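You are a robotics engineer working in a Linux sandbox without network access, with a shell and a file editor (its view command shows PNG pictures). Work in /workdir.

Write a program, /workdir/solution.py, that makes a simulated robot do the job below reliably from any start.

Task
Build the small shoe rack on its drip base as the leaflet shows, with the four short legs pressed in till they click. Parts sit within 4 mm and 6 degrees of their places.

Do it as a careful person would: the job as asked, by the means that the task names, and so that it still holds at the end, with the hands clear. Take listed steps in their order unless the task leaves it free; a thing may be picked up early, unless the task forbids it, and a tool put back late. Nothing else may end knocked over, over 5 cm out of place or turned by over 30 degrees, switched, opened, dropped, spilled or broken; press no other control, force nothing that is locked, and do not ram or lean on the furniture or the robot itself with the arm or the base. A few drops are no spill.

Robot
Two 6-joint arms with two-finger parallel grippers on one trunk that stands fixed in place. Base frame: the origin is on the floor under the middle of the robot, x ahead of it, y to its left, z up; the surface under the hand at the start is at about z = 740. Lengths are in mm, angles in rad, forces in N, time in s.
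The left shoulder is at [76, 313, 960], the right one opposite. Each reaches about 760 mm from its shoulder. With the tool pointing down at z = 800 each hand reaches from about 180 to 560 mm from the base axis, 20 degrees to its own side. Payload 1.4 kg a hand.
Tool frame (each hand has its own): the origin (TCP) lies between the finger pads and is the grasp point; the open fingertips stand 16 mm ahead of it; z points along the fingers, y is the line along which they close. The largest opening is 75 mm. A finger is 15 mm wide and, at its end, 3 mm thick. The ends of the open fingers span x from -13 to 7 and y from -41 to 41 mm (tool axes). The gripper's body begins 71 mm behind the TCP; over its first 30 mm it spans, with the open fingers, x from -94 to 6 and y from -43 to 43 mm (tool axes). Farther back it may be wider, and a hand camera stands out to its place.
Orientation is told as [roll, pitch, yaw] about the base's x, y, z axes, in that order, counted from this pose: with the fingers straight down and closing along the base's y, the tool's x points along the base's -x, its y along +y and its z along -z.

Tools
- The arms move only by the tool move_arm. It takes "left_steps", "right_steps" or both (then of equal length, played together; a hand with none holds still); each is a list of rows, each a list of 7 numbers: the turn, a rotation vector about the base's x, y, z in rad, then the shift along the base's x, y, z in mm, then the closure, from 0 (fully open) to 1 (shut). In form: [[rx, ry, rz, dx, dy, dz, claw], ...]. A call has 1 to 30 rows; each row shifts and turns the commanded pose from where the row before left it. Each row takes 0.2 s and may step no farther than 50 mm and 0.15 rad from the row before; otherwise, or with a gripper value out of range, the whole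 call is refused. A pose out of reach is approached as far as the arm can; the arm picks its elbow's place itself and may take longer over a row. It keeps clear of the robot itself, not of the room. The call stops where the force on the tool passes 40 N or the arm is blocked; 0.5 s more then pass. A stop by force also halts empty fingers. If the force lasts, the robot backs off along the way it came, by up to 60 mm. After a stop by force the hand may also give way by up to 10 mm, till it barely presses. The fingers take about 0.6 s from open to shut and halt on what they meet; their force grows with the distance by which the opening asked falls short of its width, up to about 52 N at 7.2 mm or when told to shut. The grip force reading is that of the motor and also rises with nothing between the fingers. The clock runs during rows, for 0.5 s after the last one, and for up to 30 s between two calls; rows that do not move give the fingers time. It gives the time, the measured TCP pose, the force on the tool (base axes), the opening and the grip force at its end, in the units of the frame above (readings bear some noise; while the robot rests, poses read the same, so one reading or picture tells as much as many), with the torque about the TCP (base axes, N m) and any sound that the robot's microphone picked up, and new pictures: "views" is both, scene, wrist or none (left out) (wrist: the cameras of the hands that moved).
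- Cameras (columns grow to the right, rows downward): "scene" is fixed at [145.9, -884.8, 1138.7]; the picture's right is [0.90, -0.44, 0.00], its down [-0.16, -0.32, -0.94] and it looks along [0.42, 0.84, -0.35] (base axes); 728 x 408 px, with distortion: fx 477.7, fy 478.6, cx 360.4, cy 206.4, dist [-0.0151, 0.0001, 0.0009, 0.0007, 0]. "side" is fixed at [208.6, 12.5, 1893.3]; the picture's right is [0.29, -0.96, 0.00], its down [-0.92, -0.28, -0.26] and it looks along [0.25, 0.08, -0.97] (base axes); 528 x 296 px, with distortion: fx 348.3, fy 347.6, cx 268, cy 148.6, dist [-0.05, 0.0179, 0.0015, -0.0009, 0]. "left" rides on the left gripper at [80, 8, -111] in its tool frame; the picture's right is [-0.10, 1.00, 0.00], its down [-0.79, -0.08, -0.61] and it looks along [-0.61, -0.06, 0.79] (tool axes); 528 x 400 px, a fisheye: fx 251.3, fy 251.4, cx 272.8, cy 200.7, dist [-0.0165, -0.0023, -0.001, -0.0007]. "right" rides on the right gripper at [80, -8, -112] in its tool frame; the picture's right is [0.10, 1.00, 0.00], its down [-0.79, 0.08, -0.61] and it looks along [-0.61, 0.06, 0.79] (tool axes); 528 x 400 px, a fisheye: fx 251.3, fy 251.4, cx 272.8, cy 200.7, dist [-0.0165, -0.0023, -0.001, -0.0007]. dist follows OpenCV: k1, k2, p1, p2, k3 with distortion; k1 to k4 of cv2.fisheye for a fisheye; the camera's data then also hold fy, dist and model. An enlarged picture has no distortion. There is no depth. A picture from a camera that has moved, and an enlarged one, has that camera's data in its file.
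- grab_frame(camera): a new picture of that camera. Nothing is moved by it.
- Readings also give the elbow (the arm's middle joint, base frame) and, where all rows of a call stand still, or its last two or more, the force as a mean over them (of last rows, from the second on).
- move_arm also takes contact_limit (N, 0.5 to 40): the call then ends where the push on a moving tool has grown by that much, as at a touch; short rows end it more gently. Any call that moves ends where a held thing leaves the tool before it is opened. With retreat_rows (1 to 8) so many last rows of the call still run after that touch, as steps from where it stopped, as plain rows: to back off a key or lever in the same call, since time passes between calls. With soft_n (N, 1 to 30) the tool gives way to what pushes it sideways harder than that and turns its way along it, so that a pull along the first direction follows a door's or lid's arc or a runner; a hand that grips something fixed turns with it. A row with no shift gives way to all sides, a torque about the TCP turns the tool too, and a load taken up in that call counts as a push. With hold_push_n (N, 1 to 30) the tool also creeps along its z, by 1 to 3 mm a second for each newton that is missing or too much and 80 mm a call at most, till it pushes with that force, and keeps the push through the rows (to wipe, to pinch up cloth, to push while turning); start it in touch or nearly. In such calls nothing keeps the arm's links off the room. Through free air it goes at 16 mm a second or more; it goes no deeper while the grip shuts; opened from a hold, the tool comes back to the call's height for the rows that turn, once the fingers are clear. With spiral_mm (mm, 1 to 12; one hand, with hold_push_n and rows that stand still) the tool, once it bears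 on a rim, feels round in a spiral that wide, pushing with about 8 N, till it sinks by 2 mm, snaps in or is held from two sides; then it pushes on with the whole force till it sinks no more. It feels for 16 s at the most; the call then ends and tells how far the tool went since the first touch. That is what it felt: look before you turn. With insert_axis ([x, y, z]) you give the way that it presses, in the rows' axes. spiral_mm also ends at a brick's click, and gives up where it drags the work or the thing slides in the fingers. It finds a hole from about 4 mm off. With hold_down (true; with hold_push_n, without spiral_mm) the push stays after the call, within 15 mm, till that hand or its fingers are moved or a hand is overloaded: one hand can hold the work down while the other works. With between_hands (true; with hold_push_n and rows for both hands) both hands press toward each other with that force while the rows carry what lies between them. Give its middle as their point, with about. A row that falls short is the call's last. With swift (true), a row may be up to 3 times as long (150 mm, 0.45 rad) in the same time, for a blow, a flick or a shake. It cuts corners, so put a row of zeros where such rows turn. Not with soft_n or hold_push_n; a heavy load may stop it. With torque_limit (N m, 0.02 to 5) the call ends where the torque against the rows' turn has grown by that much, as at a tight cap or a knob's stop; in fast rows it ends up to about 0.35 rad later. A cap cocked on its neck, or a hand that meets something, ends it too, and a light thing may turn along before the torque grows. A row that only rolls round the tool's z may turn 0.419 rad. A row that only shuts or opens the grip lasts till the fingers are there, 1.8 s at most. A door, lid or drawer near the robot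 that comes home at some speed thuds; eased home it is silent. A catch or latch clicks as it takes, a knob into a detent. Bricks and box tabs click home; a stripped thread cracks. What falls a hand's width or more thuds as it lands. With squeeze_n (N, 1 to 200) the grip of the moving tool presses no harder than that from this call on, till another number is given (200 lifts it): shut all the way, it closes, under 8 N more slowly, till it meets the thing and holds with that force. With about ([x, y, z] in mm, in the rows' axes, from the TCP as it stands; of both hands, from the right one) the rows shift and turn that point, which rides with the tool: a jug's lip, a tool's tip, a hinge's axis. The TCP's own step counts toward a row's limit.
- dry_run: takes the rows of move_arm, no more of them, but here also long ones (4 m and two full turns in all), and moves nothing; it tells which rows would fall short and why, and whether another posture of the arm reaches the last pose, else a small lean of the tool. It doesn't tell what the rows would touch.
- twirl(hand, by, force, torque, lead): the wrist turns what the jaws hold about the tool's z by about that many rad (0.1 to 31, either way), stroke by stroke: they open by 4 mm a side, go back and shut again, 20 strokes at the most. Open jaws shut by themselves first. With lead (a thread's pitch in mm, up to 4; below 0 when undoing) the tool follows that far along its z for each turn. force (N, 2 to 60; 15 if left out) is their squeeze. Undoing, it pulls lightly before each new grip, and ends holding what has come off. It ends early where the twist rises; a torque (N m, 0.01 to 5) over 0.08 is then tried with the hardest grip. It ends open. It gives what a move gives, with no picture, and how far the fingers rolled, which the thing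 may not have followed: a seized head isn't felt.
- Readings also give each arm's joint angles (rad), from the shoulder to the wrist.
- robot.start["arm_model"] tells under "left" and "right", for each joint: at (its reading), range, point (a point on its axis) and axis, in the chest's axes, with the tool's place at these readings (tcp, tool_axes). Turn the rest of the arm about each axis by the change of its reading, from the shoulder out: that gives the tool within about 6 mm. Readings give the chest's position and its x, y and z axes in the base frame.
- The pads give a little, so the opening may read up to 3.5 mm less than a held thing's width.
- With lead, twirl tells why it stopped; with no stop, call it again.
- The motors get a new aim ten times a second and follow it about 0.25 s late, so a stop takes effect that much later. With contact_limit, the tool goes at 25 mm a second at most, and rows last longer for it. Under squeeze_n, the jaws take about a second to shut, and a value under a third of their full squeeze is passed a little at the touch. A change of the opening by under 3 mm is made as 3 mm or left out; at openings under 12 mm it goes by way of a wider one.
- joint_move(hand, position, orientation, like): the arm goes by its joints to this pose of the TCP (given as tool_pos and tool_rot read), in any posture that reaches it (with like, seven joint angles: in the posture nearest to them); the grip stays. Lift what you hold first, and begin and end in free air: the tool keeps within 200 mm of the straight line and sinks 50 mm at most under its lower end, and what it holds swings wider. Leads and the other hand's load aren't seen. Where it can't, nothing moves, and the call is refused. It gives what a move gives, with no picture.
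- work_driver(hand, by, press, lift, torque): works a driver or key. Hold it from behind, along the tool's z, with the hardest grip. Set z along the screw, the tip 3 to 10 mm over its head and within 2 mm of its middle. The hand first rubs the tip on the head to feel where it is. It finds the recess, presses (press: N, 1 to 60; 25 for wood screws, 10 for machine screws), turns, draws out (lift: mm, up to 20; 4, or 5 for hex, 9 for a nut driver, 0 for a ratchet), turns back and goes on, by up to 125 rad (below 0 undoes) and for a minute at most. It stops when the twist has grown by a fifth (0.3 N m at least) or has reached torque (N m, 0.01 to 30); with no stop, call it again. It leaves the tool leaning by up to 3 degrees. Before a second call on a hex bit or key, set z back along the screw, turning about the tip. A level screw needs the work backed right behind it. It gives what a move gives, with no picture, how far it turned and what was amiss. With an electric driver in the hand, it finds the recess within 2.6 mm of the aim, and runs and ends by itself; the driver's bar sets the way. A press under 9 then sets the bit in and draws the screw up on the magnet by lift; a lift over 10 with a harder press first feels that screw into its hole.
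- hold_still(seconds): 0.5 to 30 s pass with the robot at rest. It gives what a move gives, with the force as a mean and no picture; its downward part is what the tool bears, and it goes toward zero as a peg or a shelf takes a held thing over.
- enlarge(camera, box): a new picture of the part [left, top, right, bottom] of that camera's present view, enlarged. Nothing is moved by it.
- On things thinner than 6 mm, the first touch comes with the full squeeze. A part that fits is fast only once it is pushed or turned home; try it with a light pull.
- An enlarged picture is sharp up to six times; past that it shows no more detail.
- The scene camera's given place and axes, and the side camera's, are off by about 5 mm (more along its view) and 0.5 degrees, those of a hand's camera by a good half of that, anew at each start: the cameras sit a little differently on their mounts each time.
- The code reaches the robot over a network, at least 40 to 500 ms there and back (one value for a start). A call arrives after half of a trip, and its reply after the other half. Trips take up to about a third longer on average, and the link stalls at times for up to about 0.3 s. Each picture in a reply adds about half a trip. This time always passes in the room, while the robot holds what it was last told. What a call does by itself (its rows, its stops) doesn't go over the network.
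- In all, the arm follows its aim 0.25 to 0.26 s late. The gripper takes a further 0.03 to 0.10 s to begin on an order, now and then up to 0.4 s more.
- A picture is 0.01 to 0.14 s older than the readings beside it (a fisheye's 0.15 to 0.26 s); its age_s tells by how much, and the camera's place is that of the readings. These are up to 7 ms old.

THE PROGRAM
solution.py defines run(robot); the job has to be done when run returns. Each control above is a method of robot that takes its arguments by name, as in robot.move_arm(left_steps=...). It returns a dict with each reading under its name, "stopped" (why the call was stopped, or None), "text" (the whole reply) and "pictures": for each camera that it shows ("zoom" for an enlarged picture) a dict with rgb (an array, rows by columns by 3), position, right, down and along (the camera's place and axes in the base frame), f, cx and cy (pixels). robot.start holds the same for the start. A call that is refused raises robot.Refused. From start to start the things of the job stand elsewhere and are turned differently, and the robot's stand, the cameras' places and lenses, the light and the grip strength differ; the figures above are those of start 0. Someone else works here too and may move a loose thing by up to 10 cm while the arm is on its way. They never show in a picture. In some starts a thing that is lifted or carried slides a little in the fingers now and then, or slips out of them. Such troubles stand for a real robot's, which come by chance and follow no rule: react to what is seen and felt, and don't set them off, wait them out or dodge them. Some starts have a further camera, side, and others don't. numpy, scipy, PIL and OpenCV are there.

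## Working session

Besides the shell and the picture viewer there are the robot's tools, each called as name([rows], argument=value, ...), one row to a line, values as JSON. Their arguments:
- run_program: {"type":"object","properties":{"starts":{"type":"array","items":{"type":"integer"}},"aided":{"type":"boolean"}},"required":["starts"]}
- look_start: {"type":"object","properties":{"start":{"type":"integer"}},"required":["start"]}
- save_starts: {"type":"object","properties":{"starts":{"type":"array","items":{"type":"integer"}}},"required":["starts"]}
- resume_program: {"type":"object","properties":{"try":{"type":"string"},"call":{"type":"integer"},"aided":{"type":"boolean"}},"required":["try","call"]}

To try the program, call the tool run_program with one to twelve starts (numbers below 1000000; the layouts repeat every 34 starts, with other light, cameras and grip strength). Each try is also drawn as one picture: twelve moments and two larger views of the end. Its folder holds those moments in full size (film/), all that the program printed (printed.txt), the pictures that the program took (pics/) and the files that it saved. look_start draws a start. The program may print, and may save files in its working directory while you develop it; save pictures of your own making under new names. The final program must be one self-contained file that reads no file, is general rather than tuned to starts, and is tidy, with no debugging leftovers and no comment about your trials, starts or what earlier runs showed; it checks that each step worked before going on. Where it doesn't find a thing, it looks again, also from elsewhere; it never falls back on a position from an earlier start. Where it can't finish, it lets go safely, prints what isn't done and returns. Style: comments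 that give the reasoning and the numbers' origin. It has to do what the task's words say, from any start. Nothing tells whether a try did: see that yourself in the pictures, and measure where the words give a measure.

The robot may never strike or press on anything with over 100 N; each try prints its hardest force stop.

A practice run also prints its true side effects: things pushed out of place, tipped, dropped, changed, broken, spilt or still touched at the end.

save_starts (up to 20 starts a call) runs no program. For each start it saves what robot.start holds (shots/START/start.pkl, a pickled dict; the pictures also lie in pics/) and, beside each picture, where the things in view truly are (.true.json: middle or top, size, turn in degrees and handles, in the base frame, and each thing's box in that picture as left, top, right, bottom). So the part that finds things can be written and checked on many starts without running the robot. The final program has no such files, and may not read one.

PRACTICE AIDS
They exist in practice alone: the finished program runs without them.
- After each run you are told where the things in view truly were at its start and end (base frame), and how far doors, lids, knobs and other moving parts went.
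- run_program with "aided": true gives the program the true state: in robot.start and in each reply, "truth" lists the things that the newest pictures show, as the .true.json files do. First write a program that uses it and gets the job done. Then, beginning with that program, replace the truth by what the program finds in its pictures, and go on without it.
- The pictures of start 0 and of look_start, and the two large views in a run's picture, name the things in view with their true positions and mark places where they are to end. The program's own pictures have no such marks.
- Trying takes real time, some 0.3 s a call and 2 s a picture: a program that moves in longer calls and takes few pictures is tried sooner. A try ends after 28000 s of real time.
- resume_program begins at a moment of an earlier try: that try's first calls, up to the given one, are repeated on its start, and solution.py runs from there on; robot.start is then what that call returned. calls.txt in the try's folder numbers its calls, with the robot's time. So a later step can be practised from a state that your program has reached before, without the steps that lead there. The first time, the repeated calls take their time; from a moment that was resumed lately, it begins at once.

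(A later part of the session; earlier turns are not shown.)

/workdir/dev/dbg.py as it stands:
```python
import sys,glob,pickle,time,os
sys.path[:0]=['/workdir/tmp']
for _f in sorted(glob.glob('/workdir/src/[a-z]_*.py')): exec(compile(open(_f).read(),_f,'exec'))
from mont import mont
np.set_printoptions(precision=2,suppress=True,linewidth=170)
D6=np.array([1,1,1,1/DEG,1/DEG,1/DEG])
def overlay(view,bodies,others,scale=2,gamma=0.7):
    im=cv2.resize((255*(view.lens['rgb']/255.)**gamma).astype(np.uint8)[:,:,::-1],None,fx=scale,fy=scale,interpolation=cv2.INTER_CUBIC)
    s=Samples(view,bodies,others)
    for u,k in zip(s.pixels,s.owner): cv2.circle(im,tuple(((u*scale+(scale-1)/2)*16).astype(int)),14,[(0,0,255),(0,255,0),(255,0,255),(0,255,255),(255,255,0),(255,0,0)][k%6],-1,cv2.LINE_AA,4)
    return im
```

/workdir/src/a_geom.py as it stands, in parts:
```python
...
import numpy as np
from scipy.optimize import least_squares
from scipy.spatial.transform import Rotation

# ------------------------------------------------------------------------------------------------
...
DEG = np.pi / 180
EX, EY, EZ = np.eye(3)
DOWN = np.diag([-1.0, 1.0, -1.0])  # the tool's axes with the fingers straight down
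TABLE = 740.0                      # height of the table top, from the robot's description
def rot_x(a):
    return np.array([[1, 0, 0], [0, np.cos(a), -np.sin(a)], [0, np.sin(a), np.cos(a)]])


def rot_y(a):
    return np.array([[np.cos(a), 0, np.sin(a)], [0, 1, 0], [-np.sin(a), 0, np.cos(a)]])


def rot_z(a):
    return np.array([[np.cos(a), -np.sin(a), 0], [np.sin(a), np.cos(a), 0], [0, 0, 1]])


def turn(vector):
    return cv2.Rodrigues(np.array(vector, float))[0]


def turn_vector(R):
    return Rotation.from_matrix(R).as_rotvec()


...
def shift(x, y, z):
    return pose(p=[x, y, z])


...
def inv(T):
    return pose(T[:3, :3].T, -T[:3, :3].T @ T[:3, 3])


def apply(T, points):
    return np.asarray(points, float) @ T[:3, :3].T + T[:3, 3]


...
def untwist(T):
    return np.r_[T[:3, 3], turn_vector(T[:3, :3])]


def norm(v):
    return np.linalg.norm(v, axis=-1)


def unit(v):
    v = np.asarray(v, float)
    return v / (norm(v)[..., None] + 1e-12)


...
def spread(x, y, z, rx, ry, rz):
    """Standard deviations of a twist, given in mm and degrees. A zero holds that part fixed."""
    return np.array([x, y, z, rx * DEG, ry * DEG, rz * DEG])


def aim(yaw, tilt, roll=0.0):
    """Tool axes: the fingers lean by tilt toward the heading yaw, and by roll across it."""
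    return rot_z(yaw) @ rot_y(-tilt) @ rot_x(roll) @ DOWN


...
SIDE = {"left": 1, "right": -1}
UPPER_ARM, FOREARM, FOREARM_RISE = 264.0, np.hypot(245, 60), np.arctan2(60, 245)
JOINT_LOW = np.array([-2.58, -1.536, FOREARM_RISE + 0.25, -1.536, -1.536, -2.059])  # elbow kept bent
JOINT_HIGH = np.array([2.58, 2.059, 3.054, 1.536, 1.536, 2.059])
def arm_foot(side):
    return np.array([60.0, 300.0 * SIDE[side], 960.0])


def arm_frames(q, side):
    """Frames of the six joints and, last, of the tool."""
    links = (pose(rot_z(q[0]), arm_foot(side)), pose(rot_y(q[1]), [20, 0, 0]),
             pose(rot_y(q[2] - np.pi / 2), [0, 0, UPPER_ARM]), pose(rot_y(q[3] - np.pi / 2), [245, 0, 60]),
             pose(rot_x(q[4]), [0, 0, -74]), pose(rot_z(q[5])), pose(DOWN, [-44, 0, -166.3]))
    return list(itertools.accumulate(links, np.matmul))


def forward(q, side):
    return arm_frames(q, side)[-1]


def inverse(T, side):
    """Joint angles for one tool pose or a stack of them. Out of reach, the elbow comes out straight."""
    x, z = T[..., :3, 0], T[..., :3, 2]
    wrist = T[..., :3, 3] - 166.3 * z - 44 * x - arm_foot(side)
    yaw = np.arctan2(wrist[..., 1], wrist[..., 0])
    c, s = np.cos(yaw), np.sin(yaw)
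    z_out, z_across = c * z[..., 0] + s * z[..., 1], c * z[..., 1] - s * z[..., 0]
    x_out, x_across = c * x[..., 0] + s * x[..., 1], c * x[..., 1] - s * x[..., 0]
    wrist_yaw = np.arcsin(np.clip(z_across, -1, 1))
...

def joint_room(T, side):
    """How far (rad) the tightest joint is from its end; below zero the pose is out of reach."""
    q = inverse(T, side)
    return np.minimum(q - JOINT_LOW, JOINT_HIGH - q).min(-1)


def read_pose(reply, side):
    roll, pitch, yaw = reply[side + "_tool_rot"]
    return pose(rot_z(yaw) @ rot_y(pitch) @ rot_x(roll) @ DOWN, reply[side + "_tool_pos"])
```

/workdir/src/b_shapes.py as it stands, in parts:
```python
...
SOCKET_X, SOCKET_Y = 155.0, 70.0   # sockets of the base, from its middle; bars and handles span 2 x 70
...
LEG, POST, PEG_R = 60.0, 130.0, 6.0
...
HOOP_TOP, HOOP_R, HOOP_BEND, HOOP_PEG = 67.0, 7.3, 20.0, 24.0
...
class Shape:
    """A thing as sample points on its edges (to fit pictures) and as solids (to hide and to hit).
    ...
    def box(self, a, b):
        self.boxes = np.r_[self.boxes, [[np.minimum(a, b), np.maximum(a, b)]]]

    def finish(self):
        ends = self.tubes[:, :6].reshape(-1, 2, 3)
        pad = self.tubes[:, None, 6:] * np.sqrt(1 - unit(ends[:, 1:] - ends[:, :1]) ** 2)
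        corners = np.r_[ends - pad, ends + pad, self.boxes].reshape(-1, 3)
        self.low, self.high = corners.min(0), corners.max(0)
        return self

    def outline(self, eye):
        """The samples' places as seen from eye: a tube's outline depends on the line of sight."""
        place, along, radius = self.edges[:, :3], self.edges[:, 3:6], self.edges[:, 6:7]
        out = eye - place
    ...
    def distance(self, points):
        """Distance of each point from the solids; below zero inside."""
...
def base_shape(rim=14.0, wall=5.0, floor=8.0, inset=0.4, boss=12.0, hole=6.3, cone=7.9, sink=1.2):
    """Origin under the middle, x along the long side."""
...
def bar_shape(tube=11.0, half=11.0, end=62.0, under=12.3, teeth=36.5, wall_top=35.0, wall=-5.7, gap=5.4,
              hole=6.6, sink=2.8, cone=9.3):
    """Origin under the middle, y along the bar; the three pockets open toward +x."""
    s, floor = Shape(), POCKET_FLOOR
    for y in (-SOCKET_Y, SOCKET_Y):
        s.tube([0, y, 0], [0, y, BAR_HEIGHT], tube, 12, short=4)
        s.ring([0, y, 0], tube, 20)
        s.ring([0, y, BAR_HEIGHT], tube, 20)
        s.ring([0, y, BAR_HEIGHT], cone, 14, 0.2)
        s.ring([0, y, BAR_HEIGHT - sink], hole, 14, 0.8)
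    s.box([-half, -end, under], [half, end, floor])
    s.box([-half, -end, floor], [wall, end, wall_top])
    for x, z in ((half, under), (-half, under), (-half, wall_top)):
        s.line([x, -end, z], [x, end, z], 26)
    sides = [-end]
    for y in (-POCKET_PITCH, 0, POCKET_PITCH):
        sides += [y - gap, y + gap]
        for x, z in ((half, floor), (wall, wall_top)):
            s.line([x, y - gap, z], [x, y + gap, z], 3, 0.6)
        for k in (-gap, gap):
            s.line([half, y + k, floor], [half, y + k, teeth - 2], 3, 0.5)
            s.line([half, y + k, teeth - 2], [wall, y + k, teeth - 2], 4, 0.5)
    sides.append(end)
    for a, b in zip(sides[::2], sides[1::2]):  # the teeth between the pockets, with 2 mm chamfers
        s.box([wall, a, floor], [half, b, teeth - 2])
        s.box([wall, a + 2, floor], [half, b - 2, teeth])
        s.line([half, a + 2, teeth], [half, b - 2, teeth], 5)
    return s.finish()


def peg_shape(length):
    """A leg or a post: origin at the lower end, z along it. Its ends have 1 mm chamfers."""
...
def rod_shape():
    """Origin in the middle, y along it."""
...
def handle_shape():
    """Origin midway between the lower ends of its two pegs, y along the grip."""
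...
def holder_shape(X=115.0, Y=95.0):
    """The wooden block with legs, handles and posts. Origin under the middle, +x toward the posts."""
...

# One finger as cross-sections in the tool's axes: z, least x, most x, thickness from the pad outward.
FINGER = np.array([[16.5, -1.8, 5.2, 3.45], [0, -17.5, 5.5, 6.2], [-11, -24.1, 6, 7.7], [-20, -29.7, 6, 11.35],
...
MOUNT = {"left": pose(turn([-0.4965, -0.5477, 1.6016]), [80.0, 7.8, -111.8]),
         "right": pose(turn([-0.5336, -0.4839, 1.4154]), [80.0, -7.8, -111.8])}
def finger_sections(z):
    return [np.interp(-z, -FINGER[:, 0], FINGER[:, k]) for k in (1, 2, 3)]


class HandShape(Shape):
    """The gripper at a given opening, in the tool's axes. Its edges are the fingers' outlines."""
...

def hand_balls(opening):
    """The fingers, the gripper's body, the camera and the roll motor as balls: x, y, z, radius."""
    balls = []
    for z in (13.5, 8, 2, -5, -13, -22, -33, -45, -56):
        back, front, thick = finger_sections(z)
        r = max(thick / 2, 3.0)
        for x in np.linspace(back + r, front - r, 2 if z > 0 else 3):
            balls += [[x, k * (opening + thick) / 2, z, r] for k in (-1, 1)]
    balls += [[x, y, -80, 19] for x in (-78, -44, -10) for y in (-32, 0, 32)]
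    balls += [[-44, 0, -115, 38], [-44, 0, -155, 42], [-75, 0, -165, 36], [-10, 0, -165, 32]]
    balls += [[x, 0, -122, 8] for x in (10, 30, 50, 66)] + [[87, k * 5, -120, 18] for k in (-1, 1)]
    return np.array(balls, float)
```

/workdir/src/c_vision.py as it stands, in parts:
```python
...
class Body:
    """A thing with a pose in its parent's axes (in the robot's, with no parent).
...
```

View /workdir/tmp/a.png

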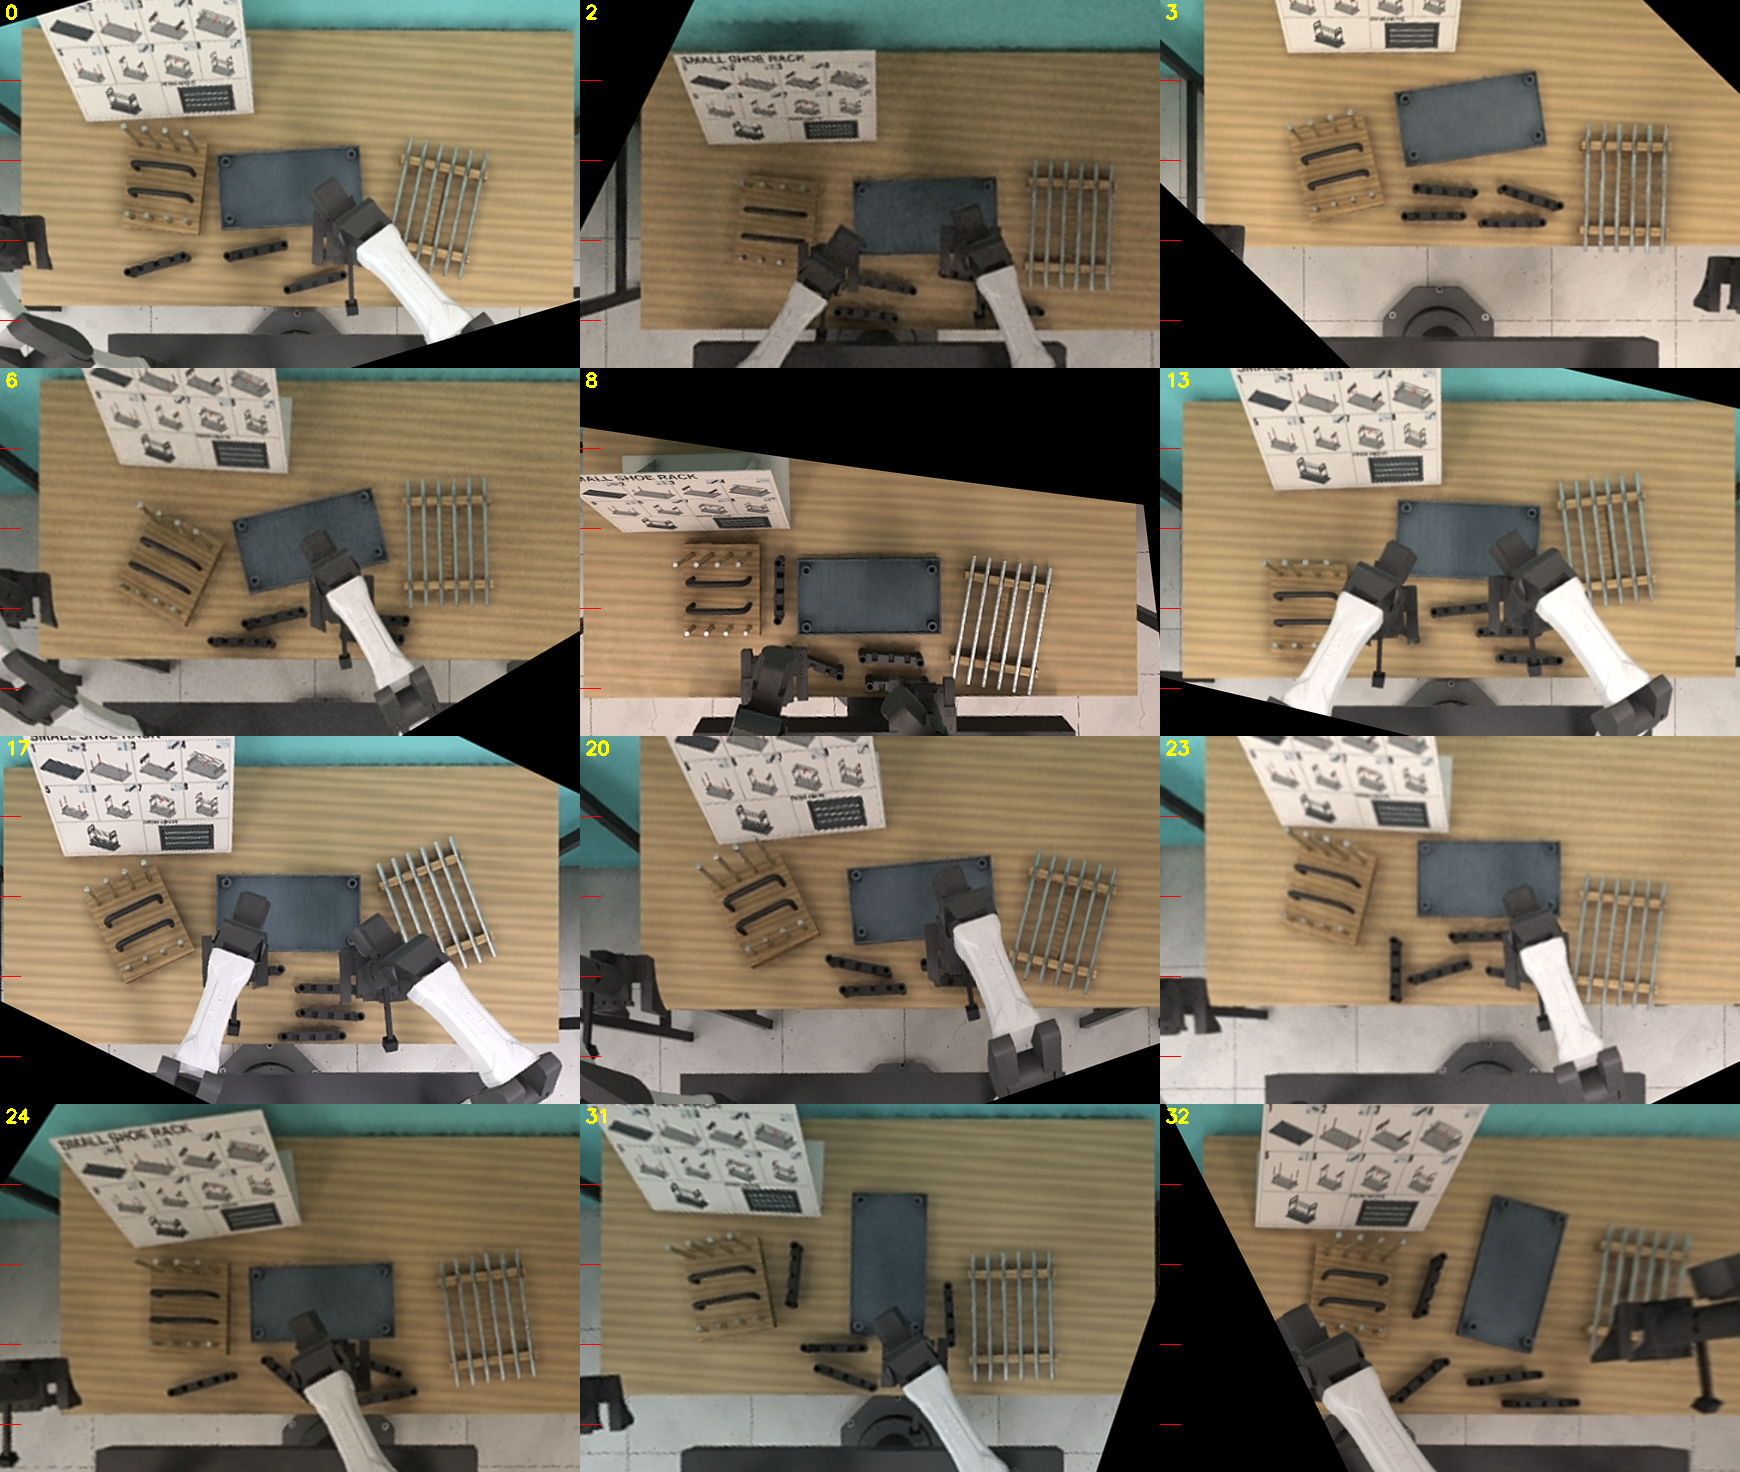

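```bash
cd /workdir && python3 - <<'EOF'
s=open('src/a_geom.py').read()
s=s.replace('''from scipy.optimize import least_squares
from scipy.spatial.transform import Rotation
''','''from scipy.sparse.csgraph import dijkstra
from scipy.spatial.distance import cdist
from scipy.spatial.transform import Rotation
''')
s=s.replace('''def turn(vector):
    return cv2.Rodrigues(np.array(vector, float))[0]
''','''def turn(vector):
    return Rotation.from_rotvec(np.array(vector, float)).as_matrix()
''')
s=s.replace('''def norm(v):''','''def moved(T, v):
    """Poses shifted by v[:3] and turned by v[3:] about their own origins, both in the robot's axes."""
    T = T.copy()
    T[..., :3, :3] = turn(v[..., 3:]) @ T[..., :3, :3]
    T[..., :3, 3] += v[..., :3]
    return T


def way(A, B):
    """The v for which moved(A, v) is B."""
    return np.r_[B[:3, 3] - A[:3, 3], turn_vector(B[:3, :3] @ A[:3, :3].T)]


def raised(T, height):
    return shift(0, 0, height) @ T


def norm(v):''')
a=s.index('def arm_frames');b=s.index('def forward')
s=s[:a]+'''def arm_frames(q, side):
    """Frames of the six joints and, last, of the tool, for one set of joint angles or a stack."""
    places = arm_foot(side), [20, 0, 0], [0, 0, UPPER_ARM], [245, 0, 60], [0, 0, -74], [0, 0, 0]
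    angles, links = q - np.array([0, 0, 1, 1, 0, 0]) * np.pi / 2, []
    for k, (place, axis) in enumerate(zip(places, JOINT_AXES)):
        link, i, j = np.tile(shift(*place), angles.shape[:-1] + (1, 1)), (axis + 1) % 3, (axis + 2) % 3
        link[..., i, i] = link[..., j, j] = np.cos(angles[..., k])
        link[..., j, i], link[..., i, j] = np.sin(angles[..., k]), -np.sin(angles[..., k])
        links.append(link)
    return list(itertools.accumulate(links + [pose(DOWN, [-44, 0, -166.3])], np.matmul))


def jacobian(frames):
    """The tool's shift and turn (rows) for one rad of each joint (columns)."""
    axes = np.stack([F[..., :3, k] for F, k in zip(frames, JOINT_AXES)], -1)
    levers = np.stack([frames[-1][..., :3, 3] - F[..., :3, 3] for F in frames[:6]], -1)
    return np.concatenate([np.cross(axes, levers, axis=-2), axes], -2)


'''+s[b:]
s=s.replace('''JOINT_LOW = ''','''JOINT_AXES = 2, 1, 1, 1, 0, 2
JOINT_LOW = ''')
a=s.index('def joint_room');b=s.index('def read_pose')
s=s[:a]+s[b:]
open('src/a_geom.py','w').write(s)

s=open('src/b_shapes.py').read()
s=s.replace('''        self.low, self.high = corners.min(0), corners.max(0)
        return self
''','''        self.low, self.high = corners.min(0), corners.max(0)
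        self.balls = np.array([np.r_[a + (b - a) * along / norm(b - a), r] for (a, b), r in zip(ends, self.tubes[:, 6])
                               for along in np.linspace(min(r, norm(b - a) / 2), max(norm(b - a) - r, norm(b - a) / 2),
                                                        1 + int(norm(b - a) / 12))] + list(balls))
        return self
''').replace("    def finish(self):\n",'''    def finish(self, balls=()):
        """Adds the bounds, and balls (x, y, z, radius) that stand for the thing while it is carried."""
''')
s=s.replace('''        s.line([half, a + 2, teeth], [half, b - 2, teeth], 5)
    return s.finish()''','''        s.line([half, a + 2, teeth], [half, b - 2, teeth], 5)
    return s.finish([[0, y, floor, 13] for y in np.linspace(-52, 52, 9)])''')
s=s.replace('''# One finger as cross''','''def block_shape(*boxes):
    """Room that the hands keep out of; it has no edges to fit."""
    s = Shape()
    for low, high in boxes:
        s.box(low, high)
    return s.finish()


# One finger as cross''')
a=s.index('def hand_balls')
s=s[:a]+'''def hand_balls(opening):
    """The fingers, the gripper's body, the camera on its stick and the wrist as balls: x, y, z, radius."""
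    balls = []
    for z in (13.5, 8, 2, -5, -13, -22, -33, -45, -56):
        back, front, thick = finger_sections(z)
        r = max(thick / 2, 3.0)
        for x in np.linspace(back + r, front - r, 2 if z > 0 else 3):
            balls += [[x, k * (opening + thick) / 2, z, r] for k in (-1, 1)]
    balls += [[-78, k * (opening / 2 + 14), -60, 13] for k in (-1, 1)]
    balls += [[x, y, -80, 19] for x in (-78, -44, -10) for y in (-32, 0, 32)]
    balls += [[x, 0, -122, 8] for x in (10, 30, 50, 66)] + [[87, k * 5, -120, 18] for k in (-1, 1)]
    return np.array(balls + [[-44, 0, -115, 38], [-44, 0, -166, 62]], float)


SHAPES = {"base": base_shape(), "bar": bar_shape(), "leg": peg_shape(LEG), "post": peg_shape(POST),
          "rod": rod_shape(), "handle": handle_shape(), "holder": holder_shape(),
          # the rods' rest: two notched cross-bars on a spine, with y along the rods
          "rest": block_shape(([-116, 98, 0], [116, 122, 19]), ([-116, -122, 0], [116, -98, 19]),
                              ([-12, -110, 0], [12, 110, 8])),
          # the leaflet leans back behind the holder; this is in the holder's axes
          "leaflet": block_shape(([160, -110, 0], [300, 200, 100]), ([190, -110, 0], [300, 200, 260]))}
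WIDTH = {"base": 24.0, "bar": 22.0, "leg": 12.0, "post": 12.0, "rod": 10.0, "handle": 14.6}  # where they are gripped
'''
open('src/b_shapes.py','w').write(s)
EOF
cat > src/d_arm.py <<'EOF'

# ------------------------------------------------------------------------------------------------
# Moving: the readings are off by some mm and degrees, and the joints are soft and have friction.
# ------------------------------------------------------------------------------------------------
class Trouble(Exception):
    """A step didn't go as it was meant to."""


class Calibration:
    """Learns from each look where the tool truly is for given joint readings (a Gaussian process).

    The error is the sum of offsets in the joints, in the room's axes and in the tool's axes, of a
    part that changes smoothly with the posture, and of a small one that holds only near here and now.
    """
    JOINTS = np.array([0.7, 0.7, 0.7, 2, 2, 2]) * DEG
    ROOM, TOOL = spread(4, 4, 4, 2, 2, 2), spread(2, 2, 2, 1, 1, 1)
    SMOOTH, LOCAL = spread(1.5, 1.5, 1.5, 0.4, 0.4, 0.4), spread(0.8, 0.8, 0.8, 0.2, 0.2, 0.2)
    KEEP = 60  # looks

    def __init__(self, side):
        self.side, self.looks = side, []
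        self.solve()

    def features(self, frames):
        R = frames[-1][..., :3, :3]
        tool = np.block([[R, 0 * R], [0 * R, R]])
        room = np.broadcast_to(np.diag(self.ROOM), tool.shape)
        return np.concatenate([jacobian(frames) * self.JOINTS, room, tool * self.TOOL], -1)

    def likeness(self, q, age):
        """Covariance of the smooth and the local part between these postures and the looks'."""
        apart, ages = cdist(q, self.q, "sqeuclidean"), np.arange(len(self.q))[::-1]
        return (np.exp(-apart / 1.0)[..., None] * self.SMOOTH**2
                + np.exp(-apart / 0.1 - abs(np.reshape(age, (-1, 1)) - ages) / 4)[..., None] * self.LOCAL**2)

    def covariance(self, q, age):
        blocks = np.einsum("abi,ij->aibj", self.likeness(q, age), np.eye(6)).reshape(6 * len(q), 6 * len(self.q))
        return blocks + self.features(arm_frames(q, self.side)).reshape(-1, 18) @ self.F.T

    def solve(self):
        n = len(self.looks)
        self.q = np.array([look[0] for look in self.looks]).reshape(n, 6)
        self.F = self.features(arm_frames(self.q, self.side)).reshape(-1, 18)
        K = self.covariance(self.q, np.arange(n)[::-1])
        for k, look in enumerate(self.looks):
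            K[6 * k:6 * k + 6, 6 * k:6 * k + 6] += look[2]
        self.inverse = np.linalg.inv(K)
        self.weights = self.inverse @ np.ravel([look[1] for look in self.looks])

    def add(self, q, true, covariance):
        """A look: the tool's true pose, and its covariance as a twist in the tool's axes."""
        axes = np.kron(np.eye(2), true[:3, :3])
        noise = axes @ covariance @ axes.T + np.diag(spread(0.2, 0.2, 0.2, 0.06, 0.06, 0.06) ** 2)
        self.looks = self.looks[1 - self.KEEP:] + [(q, way(forward(q, self.side), true), noise)]
        self.solve()

    def error(self, q, frames):
        near = (self.likeness(q.reshape(-1, 6), 0) * self.weights.reshape(-1, 6)).sum(1)
        return self.features(frames) @ (self.F.T @ self.weights) + near.reshape(q.shape)

    def true(self, q):
        frames = arm_frames(q, self.side)
        return moved(frames[-1], self.error(q, frames))

    def joints(self, T, rounds=4):
        """The readings at which the tool truly has these poses."""
        q = inverse(T, self.side)
        for _ in range(rounds):
            q = inverse(moved(T, -self.error(q, arm_frames(q, self.side))), self.side)
        return q

    def doubt(self, q):
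        """Standard deviations of the tool's true pose, as a twist in its own axes."""
        frames = arm_frames(q, self.side)
        F, k = self.features(frames), self.covariance(q[None], 0)
        C = F @ F.T + np.diag(self.SMOOTH**2 + self.LOCAL**2) - k @ self.inverse @ k.T
        axes = np.kron(np.eye(2), frames[-1][:3, :3])
        return np.sqrt(np.diag(axes.T @ C @ axes))


class Arm:
    """One arm with its hand and camera. Poses given to it and taken from it are true ones."""
    # From hysteresis loops and from presses on the table: the part of a command that friction
    # swallows (rad), and the joints' stiffness (N mm per rad).
    FRICTION = np.array([4, 13, 8.5, 7, 7.5, 7]) / 1000
    STIFFNESS = np.array([80, 80, 80, 40, 10, 10]) * 1000.0
    # Swings of the command, in units of FRICTION, that die away and leave each joint amid its play.
    SHAKE = np.outer([1.7, 1.7, -1.45, -1.45, 1.2, 1.2, -1, -1, 0.8, 0.8, -0.6, -0.6, 0], [1, 1, -1, 1, 1, 1])

    def __init__(self, robot, side):
        self.robot, self.side, self.calibration = robot, side, Calibration(side)
        self.hand = Body("hand")
        self.eye = Body("eye", None, self.hand, MOUNT[side], spread(1.6, 1.6, 3.5, 0.3, 0.3, 0.3))
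        self.grip = Body("grip", None, self.hand)  # how the held part has shifted between the pads
        self.held, self.opening = None, 75.0
        self.take_in(robot.start)
        self.command, self.bias, self.play = forward(self.q, side), np.zeros(6), np.zeros(6)

    def take_in(self, reply):
        self.reply, self.q = reply, inverse(read_pose(reply, self.side), self.side)
        self.width = reply[self.side + "_grip_width"]
        self.hand.shape = HandShape(self.width)
        self.hand.put(None, self.calibration.true(self.q), self.calibration.doubt(self.q))

    @property
    def pose(self):
        return self.hand.rel

    def balls(self, q, opening=None):
        """The forearm, the hand and what it holds as balls, for a stack of joint angles."""
        tool = hand_balls(self.width if opening is None else opening)
        if self.held is not None and self.held.kind != "base":
            part = self.held.shape.balls
            tool = np.r_[tool, np.c_[apply(self.grip.rel @ self.held.rel, part[:, :3]), part[:, 3]]]
        forearm = np.array([[0, 0, 0, 50], [80, 0, 60, 40], [160, 0, 60, 40], [245, 0, 60, 50]], float)
        return np.concatenate([placed(self.calibration.true(q), tool), placed(arm_frames(q, self.side)[2], forearm)], 1)

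    def send(self, angles, picture=False):
        """Plays these commanded joint angles, one a row; rows that would be too long are split."""
        rows = []
        for T in forward(np.array(angles), self.side):
            step = way(self.command, T)
            n = int(max(norm(step[:3]) / 49, norm(step[3:]) / 0.145)) + 1
            rows += [[*(step[3:] / n).tolist(), *(step[:3] / n).tolist(), 1 - self.opening / 75.5]] * n
            self.command = T
        self.heard = ""
        while rows:
            rows, now = rows[30:], rows[:30]
            views = {"views": "wrist"} if picture and not rows else {}
            self.take_in(self.robot.move_arm(**{self.side + "_steps": now}, **views))
            self.heard += self.reply["text"]
            if self.reply["stopped"]:
                self.command, self.bias, self.play = forward(self.q, self.side), np.zeros(6), np.zeros(6)
                raise Trouble(f"the {self.side} arm was stopped: {self.reply['stopped']}")

    def lead(self, q, force):
        """The command's lead over q that makes the tool push with this force."""
        return jacobian(arm_frames(q, self.side))[:3].T @ np.array(force, float) / self.STIFFNESS

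    def follow(self, path, force=(0, 0, 0), learn=0.6, rest=1, picture=False):
        """Goes through these joint angles. Each joint's command leads by its friction, in the way that
        it moves; what is still missing at the end goes into the bias, by the share `learn`."""
        angles, before = [], self.q
        for q in path:
            self.play = np.clip(self.play + (q - before) / 0.0015, -1, 1)
            angles.append(q + self.bias + self.play * self.FRICTION + self.lead(q, force))
            before = q
        self.send(angles + angles[-1:] * rest, picture)
        self.bias += learn * abs(self.play) * np.clip(path[-1] - self.q, -0.03, 0.03)

    def line(self, T, step=8.0, **how):
        """Moves the tool straight to T, by `step` mm a row."""
        v = way(self.pose, T)
        n = int(max(norm(v[:3]), 200 * norm(v[3:])) / step) + 1
        shares = np.arange(1, n + 1)[:, None] / n
        self.follow(self.calibration.joints(moved(np.tile(self.pose, (n, 1, 1)), shares * v)), **how)

    def shake(self, T, force=(0, 0, 0), learn=1.0, size=1.0):
        q = self.calibration.joints(T)
        self.send(q + self.bias + self.lead(q, force) + size * self.SHAKE * self.FRICTION)
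        self.play = np.zeros(6)
        self.bias += learn * np.clip(q - self.q, -0.03, 0.03)

    def miss(self, T, points):
        """How far (level, upright) these points of the tool's axes are from where T would have them."""
        off = apply(T, points) - apply(self.pose, points)
        return norm(off[:, :2]).max(), abs(off[:, 2]).max()

    def settle(self, T, points=((0, 0, 0),), within=0.8, tries=4):
        """Comes to rest at T in free air."""
        for _ in range(tries):
            level, upright = self.miss(T, points)
            if level < within and upright < 3 * within:
                break
            self.line(T)

    def set_opening(self, opening, picture=False):
        self.opening = opening
        self.send([inverse(self.command, self.side)] * 4, picture)

    def relax(self):
        """Takes away the push by commanding the place where the arm is."""
        self.play = np.zeros(6)
        start = inverse(self.command, self.side)
        self.send(np.linspace(start, self.q + self.bias, 4)[1:])


def placed(poses, balls):
    """Balls given in a thing's axes, in the robot's axes for each of a stack of its poses."""
    middles = balls[:, :3] @ poses[:, :3, :3].transpose(0, 2, 1) + poses[:, None, :3, 3]
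    return np.concatenate([middles, np.broadcast_to(balls[:, 3:], middles.shape[:2] + (1,))], 2)
EOF
cat > src/e_plan.py <<'EOF'

# ------------------------------------------------------------------------------------------------
# Planning: which hand takes which part by which grip, and by which way it gets there.
# ------------------------------------------------------------------------------------------------
FAR = 30.0      # mm: gaps wider than this aren't told apart
MARGIN = 7.0    # mm between each open finger and the part


def clearance(balls, bodies, others=()):
    """For each set of balls in a stack, the least gap to the table, the bodies and other balls."""
    points, radii = balls[..., :3], balls[..., 3]
    gaps = np.minimum(points[..., 2] - TABLE - radii, FAR)
    low, high = (points - radii[..., None]).min(1), (points + radii[..., None]).max(1)
    for body in bodies:
        T, shape = body.pose, body.shape
        middle, half = apply(T, (shape.low + shape.high) / 2), abs(T[:3, :3]) @ (shape.high - shape.low) / 2
        rows = np.flatnonzero(((low < middle + half + FAR) & (high > middle - half - FAR)).all(1))
        local = apply(inv(T), points[rows])
        i, j = np.nonzero(norm(np.maximum(np.maximum(shape.low - local, local - shape.high), 0)) - radii[rows] < FAR)
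        for k in range(0, len(i), 20000):
            a, b = i[k:k + 20000], j[k:k + 20000]
            gaps[rows[a], b] = np.minimum(gaps[rows[a], b], shape.distance(local[a, b]) - radii[rows[a], b])
    if len(others):
        reach = others[:, 3:] + FAR
        for k in np.flatnonzero(((low < (others[:, :3] + reach).max(0)) & (high > (others[:, :3] - reach).min(0))).all(1)):
            gaps[k] = np.minimum(gaps[k], (cdist(points[k], others[:, :3]) - others[:, 3]).min(1) - radii[k])
    return gaps.min(1)


def posture_cost(q):
    """Grows as joints near their ends, where there is no room left to correct or to push."""
    room = np.minimum(q - JOINT_LOW, JOINT_HIGH - q)
    cost = (0.12 / (np.maximum(room, 0) + 0.05)) ** 2
    return np.where(room.min(-1) > 0.04, cost.sum(-1) + 0.3 * q[..., 4] ** 2 + 0.05 * q[..., 5] ** 2, np.inf)


def gap_cost(gap):
    """A gap of 3 mm is about what the hand may be off by after a look."""
    return np.where(gap > 3, (4 / np.maximum(gap - 1, 1)) ** 2, np.inf)


def make_grips(kind):
    """The tool's poses in a part's axes, and how little each is liked.

    The fingers close across the part and lean along it. A lean of 20 to 40 degrees lays the longest
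    line of the part on the pads, and lets the camera see the part's end.
    """
    grips = []
    for lean in range(-60, 81, 10):
        liking = ((lean - 30) / 45) ** 2
        if kind in ("leg", "post"):
            length, depths = (LEG, (9, 18)) if kind == "leg" else (POST, (20, 36))
            grips += [(pose(aim(0, lean * DEG), [0, 0, length - s]), liking + 0.5 * (s < 12)) for s in depths]
        elif kind == "rod" and -20 <= lean <= 60:
            grips += [(pose(aim(90 * DEG, lean * DEG), [0, y, 0]) @ shift(0, 0, -3), liking + (y / 40) ** 2)
                      for y in (-45, -20, 0)]
        elif kind == "bar" and -30 <= lean <= 60:
            grips += [(pose(aim(k * 90 * DEG, lean * DEG), [0, k * y, 27]), liking + (y / 40) ** 2)
                      for y in (-40, -20, 0, 20) for k in (-1, 1)]
        elif kind == "handle" and -20 <= lean <= 60:
            grips += [(pose(rot_y(side * DEG) @ aim(90 * DEG, lean * DEG), [0, y, HOOP_TOP]),
                       liking + (y / 45) ** 2 + (side / 60) ** 2) for y in (-35, 0, 35) for side in range(-60, 61, 15)]
        elif kind == "base" and 0 <= lean <= 60:  # a boss, by the fingertips, which stay above the rim
            grips += [(pose(aim(yaw * DEG, lean * DEG), [SOCKET_X, y, 26]) @ shift(0, 0, -9), liking)
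                      for y in (-SOCKET_Y, SOCKET_Y) for yaw in range(0, 360, 20)]
    return np.array([g for g, _ in grips]), np.array([liking for _, liking in grips])


def make_twins(kind):
    """The changes of a part's axes that leave it looking the same."""
    spins = np.arange(24) * 15 * DEG
    if kind in ("leg", "post"):
        flip = pose(rot_x(np.pi), [0, 0, LEG if kind == "leg" else POST])
        return np.array([end @ pose(rot_z(a)) for end in (np.eye(4), flip) for a in spins])
    if kind == "rod":
        return np.array([pose(rot_z(end) @ rot_y(a)) for end in (0, np.pi) for a in spins])
    return np.array([pose(rot_z(end)) for end in ((0,) if kind == "bar" else (0, np.pi))])


GRIPS = {kind: make_grips(kind) for kind in WIDTH}
TWINS = {kind: make_twins(kind) for kind in WIDTH}
LIFT = {"base": 0, "bar": 36, "leg": 34, "post": 34, "rod": 26, "handle": 34}  # out of a socket, and 12 mm more


def reach_table(arm, kind, place, grips, bodies=None):
    """For each grip, the cost of holding a part at `place` and of lifting it from there, and the twin of
    `place` that gives it. Without bodies, only the joints count."""
    tools = (place @ TWINS[kind])[:, None] @ grips
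    cost = np.full(tools.shape[:2], np.inf)
    q = inverse(tools, arm.side)
    near = (tools[..., 2, 2] < 0.3) & (np.minimum(q - JOINT_LOW, JOINT_HIGH - q)[..., [0, 1, 3, 4, 5]].min(-1) > -0.25)
    if near.any():
        cost[near] = sum(posture_cost(arm.calibration.joints(raised(tools[near], z), 2)) for z in (0, LIFT[kind])) / 2
    good = np.isfinite(cost)
    if bodies is not None and good.any():
        balls = placed(tools[good], hand_balls(WIDTH[kind] + 2 * MARGIN))
        cost[good] += gap_cost(np.minimum(clearance(balls, bodies), clearance(balls + [0, 0, 20, 0], bodies)))
    return cost.min(0), place @ TWINS[kind][cost.argmin(0)]


def meeting_poses(side):
    """Tool poses in the free room before the chest, where both hands reach with ease."""
    return np.array([pose(aim(-SIDE[side] * yaw * DEG, tilt * DEG) @ rot_z(roll * DEG), [x, y, z])
                     for x, y, z in ((330, 0, 960), (420, 0, 960), (330, 0, 1060), (420, 0, 1060))
                     for yaw in range(0, 91, 15) for tilt in range(15, 106, 15) for roll in range(-105, 106, 15)])


def plan_handover(giver, taker, kind, grip, wanted, bodies):
    """The giver holds a part by `grip`; `wanted` is what each grip would cost the taker afterward.
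    Returns the cost, the giver's pose, and the part's twin and the grip for the taker."""
    grips, opening = GRIPS[kind][0], WIDTH[kind] + 2 * MARGIN
    choice = [k for k in np.argsort(wanted)[:24] if np.isfinite(wanted[k])]
    pairs = np.array(list(itertools.product(range(len(TWINS[kind])), choice)), int).reshape(-1, 2)
    relative = inv(grip) @ TWINS[kind][pairs[:, 0]] @ grips[pairs[:, 1]]
    balls = np.r_[hand_balls(WIDTH[kind]), hand_balls(opening)[:52]]
    cost = wanted[pairs[:, 1]]
    for width in (WIDTH[kind], opening):  # lifted by 2 m, the table doesn't count
        gap = clearance(placed(raised(relative, 2000), hand_balls(width)), [], balls + [0, 0, 2000, 0])
        cost = cost + gap_cost(gap - 3) / 2
    best = [k for k in np.argsort(cost)[:150] if np.isfinite(cost[k])]
    meetings = meeting_poses(giver.side)
    own = posture_cost(giver.calibration.joints(meetings, 2))
    meetings, own = meetings[own < 1.5], own[own < 1.5]
    total = own[:, None] + cost[best] + posture_cost(inverse(meetings[:, None] @ relative[best], taker.side))
    results = []
    for i, j in zip(*np.unravel_index(np.argsort(total, None)[:60], total.shape)):
        tools = meetings[i] @ relative[best[j]] @ np.array([np.eye(4), shift(0, 0, -45)])
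        mine, theirs = giver.calibration.joints(meetings[i:i + 1]), taker.calibration.joints(tools)
        fixed, moving = giver.balls(mine, opening), taker.balls(theirs, opening)
        room = min(clearance(fixed, bodies).min(), clearance(moving, bodies).min(),
                   clearance(moving[:, -6:], [], fixed[0]).min(), clearance(fixed[:, -6:], [], moving[0]).min())
        if room > 20:
            twin, k = pairs[best[j]]
            results.append((own[i] + cost[best[j]] + posture_cost(theirs).mean(), meetings[i], TWINS[kind][twin], grips[k]))
            if len(results) > 5:
                break
    return min(results, key=lambda r: r[0], default=(np.inf,))


def plan_route(arm, goal, bodies, other):
    """Corners (joint angles) of a free way from where the arm is to `goal`: the shortest through some
    poses above and behind both ends, checked leg by leg."""
    start, rng = arm.q, np.random.default_rng(0)
    ends = arm.calibration.true(np.array([start, goal]))
    poses = [moved(T, np.r_[up * EZ - back * unit((T[:3, 3] - arm_foot(arm.side)) * [1, 1, 0]), 0, 0, 0])
             for T in ends for up, back in ((25, 0), (60, 0), (110, 0), (25, 40), (70, 70), (150, 50), (200, 120))]
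    poses += [T @ shift(0, 0, -back) for T in ends for back in (40, 100)]
    nodes = arm.calibration.joints(np.array(poses))
    share = rng.random((40, 1))
    between = start + share * (goal - start) + rng.normal([0, -0.3, -0.1, 0, 0, 0], [0.2, 0.25, 0.3, 0.4, 0.2, 0.3], (40, 6))
    nodes = np.r_[[start, goal], np.clip(np.r_[nodes, between], JOINT_LOW + 0.03, JOINT_HIGH - 0.03)]
    fixed = other.balls(other.q[None])[0]

    def gaps(q):
        balls = arm.balls(q)
        # The robot's stand and the arms' feet lie behind x = 130.
        front = (balls[:, :-4, 0] - balls[:, :-4, 3]).min(1) - 130
        return np.minimum(clearance(balls, bodies, fixed), front)

    levers = np.array([500, 500, 400, 250, 200, 130])  # mm that the hand moves for one rad of each joint
    tight = gaps(nodes[:2])
    for wanted in (20, 11, 4):
        lengths, checked = cdist(nodes * levers, nodes * levers) + 40, set()
        for _ in range(150):
            before = dijkstra(lengths, indices=0, return_predecessors=True)[1]
            if before[1] < 0:
                break
            route = [1]
            while route[0]:
                route.insert(0, before[route[0]])
            for a, b in zip(route, route[1:]):
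                if (a, b) not in checked:
                    q = np.linspace(nodes[a], nodes[b], 2 + int(lengths[a, b] / 14))
                    needed = np.minimum((tight - 1.5 + wanted / 130 * cdist(q * levers, nodes[:2] * levers)).min(1), wanted)
                    if (gaps(q) < needed).any():
                        lengths[a, b] = lengths[b, a] = 0
                        break
                    checked.add((a, b))
            else:
                return nodes[route]
    raise Trouble(f"no free way for the {arm.side} arm")


def eased(arm, corners):
    """Rows along the corners that start and end each leg gently, so that no corner is cut."""
    path = []
    for a, b in zip(corners, corners[1:]):
        balls = arm.balls(np.linspace(a, b, 6))[..., :3]
        length, done = max(norm(np.diff(balls, axis=0)).max(1).sum(), 1e-3), 0.0
        while done < length:
            done += min(7 + 0.7 * done, 5 + 0.45 * (length - done), 45)
            path.append(a + (b - a) * min(done / length, 1))
    return path
EOF
cd dev && python3 -c "
from t5 import *
print({k:len(v[0]) for k,v in GRIPS.items()}, len(hand_balls(20)), {k:len(v.balls) for k,v in SHAPES.items()})
q=np.array([.1,.3,1.3,.8,.2,.4]);print(inverse(forward(q,'left'),'left'))
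out=pickle.load(open('/workdir/tmp/cal.pkl','rb'));E=[];S=[]
for s in out:
  for h in SIDE:
    C=Calibration(h);e=[];d=[]
    for r in out[s]:
        if r[0]==h and r[3]>.64:
            e.append(untwist(inv(C.true(r[1]))@r[2])*D6);d.append(C.doubt(r[1])*D6);sg=spread(6,6,6,3,3,3);C.add(r[1],r[2],np.linalg.inv(r[5])*np.outer(sg,sg)*4)
    E.append(e[:13]);S.append(d[:13])
    T=C.true(q);print(abs(C.joints(T)-q).max())
print(np.c_[np.sqrt((np.array(E)**2).mean(0)),np.mean(S,0)])
"
```

```text
{'base': 252, 'bar': 80, 'leg': 30, 'post': 30, 'rod': 27, 'handle': 243} 67 {'base': 8, 'bar': 17, 'leg': 5, 'post': 11, 'rod': 27, 'handle': 29, 'holder': 0, 'rest': 0, 'leaflet': 0}
[0.1 0.3 1.3 0.8 0.2 0.4]
1.042387338667794e-07
1.0917999837545267e-10
4.184149511310409e-07
4.315311663560806e-09
7.330275790529139e-07
5.35940053003614e-07
[[ 5.76  2.76  1.74  1.25  2.36  1.86 10.19  9.43  7.31  3.07  3.14  3.13]
 [ 1.16  1.87  0.93  0.67  0.64  0.35  2.3   2.51  1.96  0.71  0.69  0.52]
 [ 1.51  2.02  0.59  0.42  0.26  0.18  2.66  2.6   2.17  0.79  0.81  0.55]
 [ 1.95  2.41  2.14  0.6   0.89  0.2   2.24  2.06  1.87  0.57  0.54  0.45]
 [ 0.87  1.2   2.04  0.26  0.65  0.1   2.01  2.02  1.72  0.5   0.51  0.43]
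 [ 1.04  2.16  0.78  0.3   0.21  0.21  1.83  1.85  1.55  0.52  0.5   0.4 ]
 [ 0.92  1.61  0.93  0.25  0.36  0.17  2.2   2.15  1.82  0.65  0.62  0.48]
 [ 1.29  1.21  0.96  0.21  0.23  0.16  1.82  1.73  1.72  0.47  0.43  0.44]
 [ 1.28  3.28  1.6   0.86  0.39  0.11  1.64  1.6   1.54  0.41  0.4   0.38]
 [ 1.48  0.86  1.16  0.13  0.15  0.15  1.56  1.57  1.5   0.41  0.39  0.38]
 [ 2.38  1.52  1.13  0.33  0.51  0.29  1.78  1.77  1.72  0.48  0.44  0.44]
 [ 1.14  1.74  1.01  0.33  0.32  0.24  1.79  1.76  1.68  0.47  0.45  0.43]
 [ 1.82  0.98  1.03  0.27  0.38  0.12  1.42  1.47  1.4   0.37  0.36  0.34]]
```

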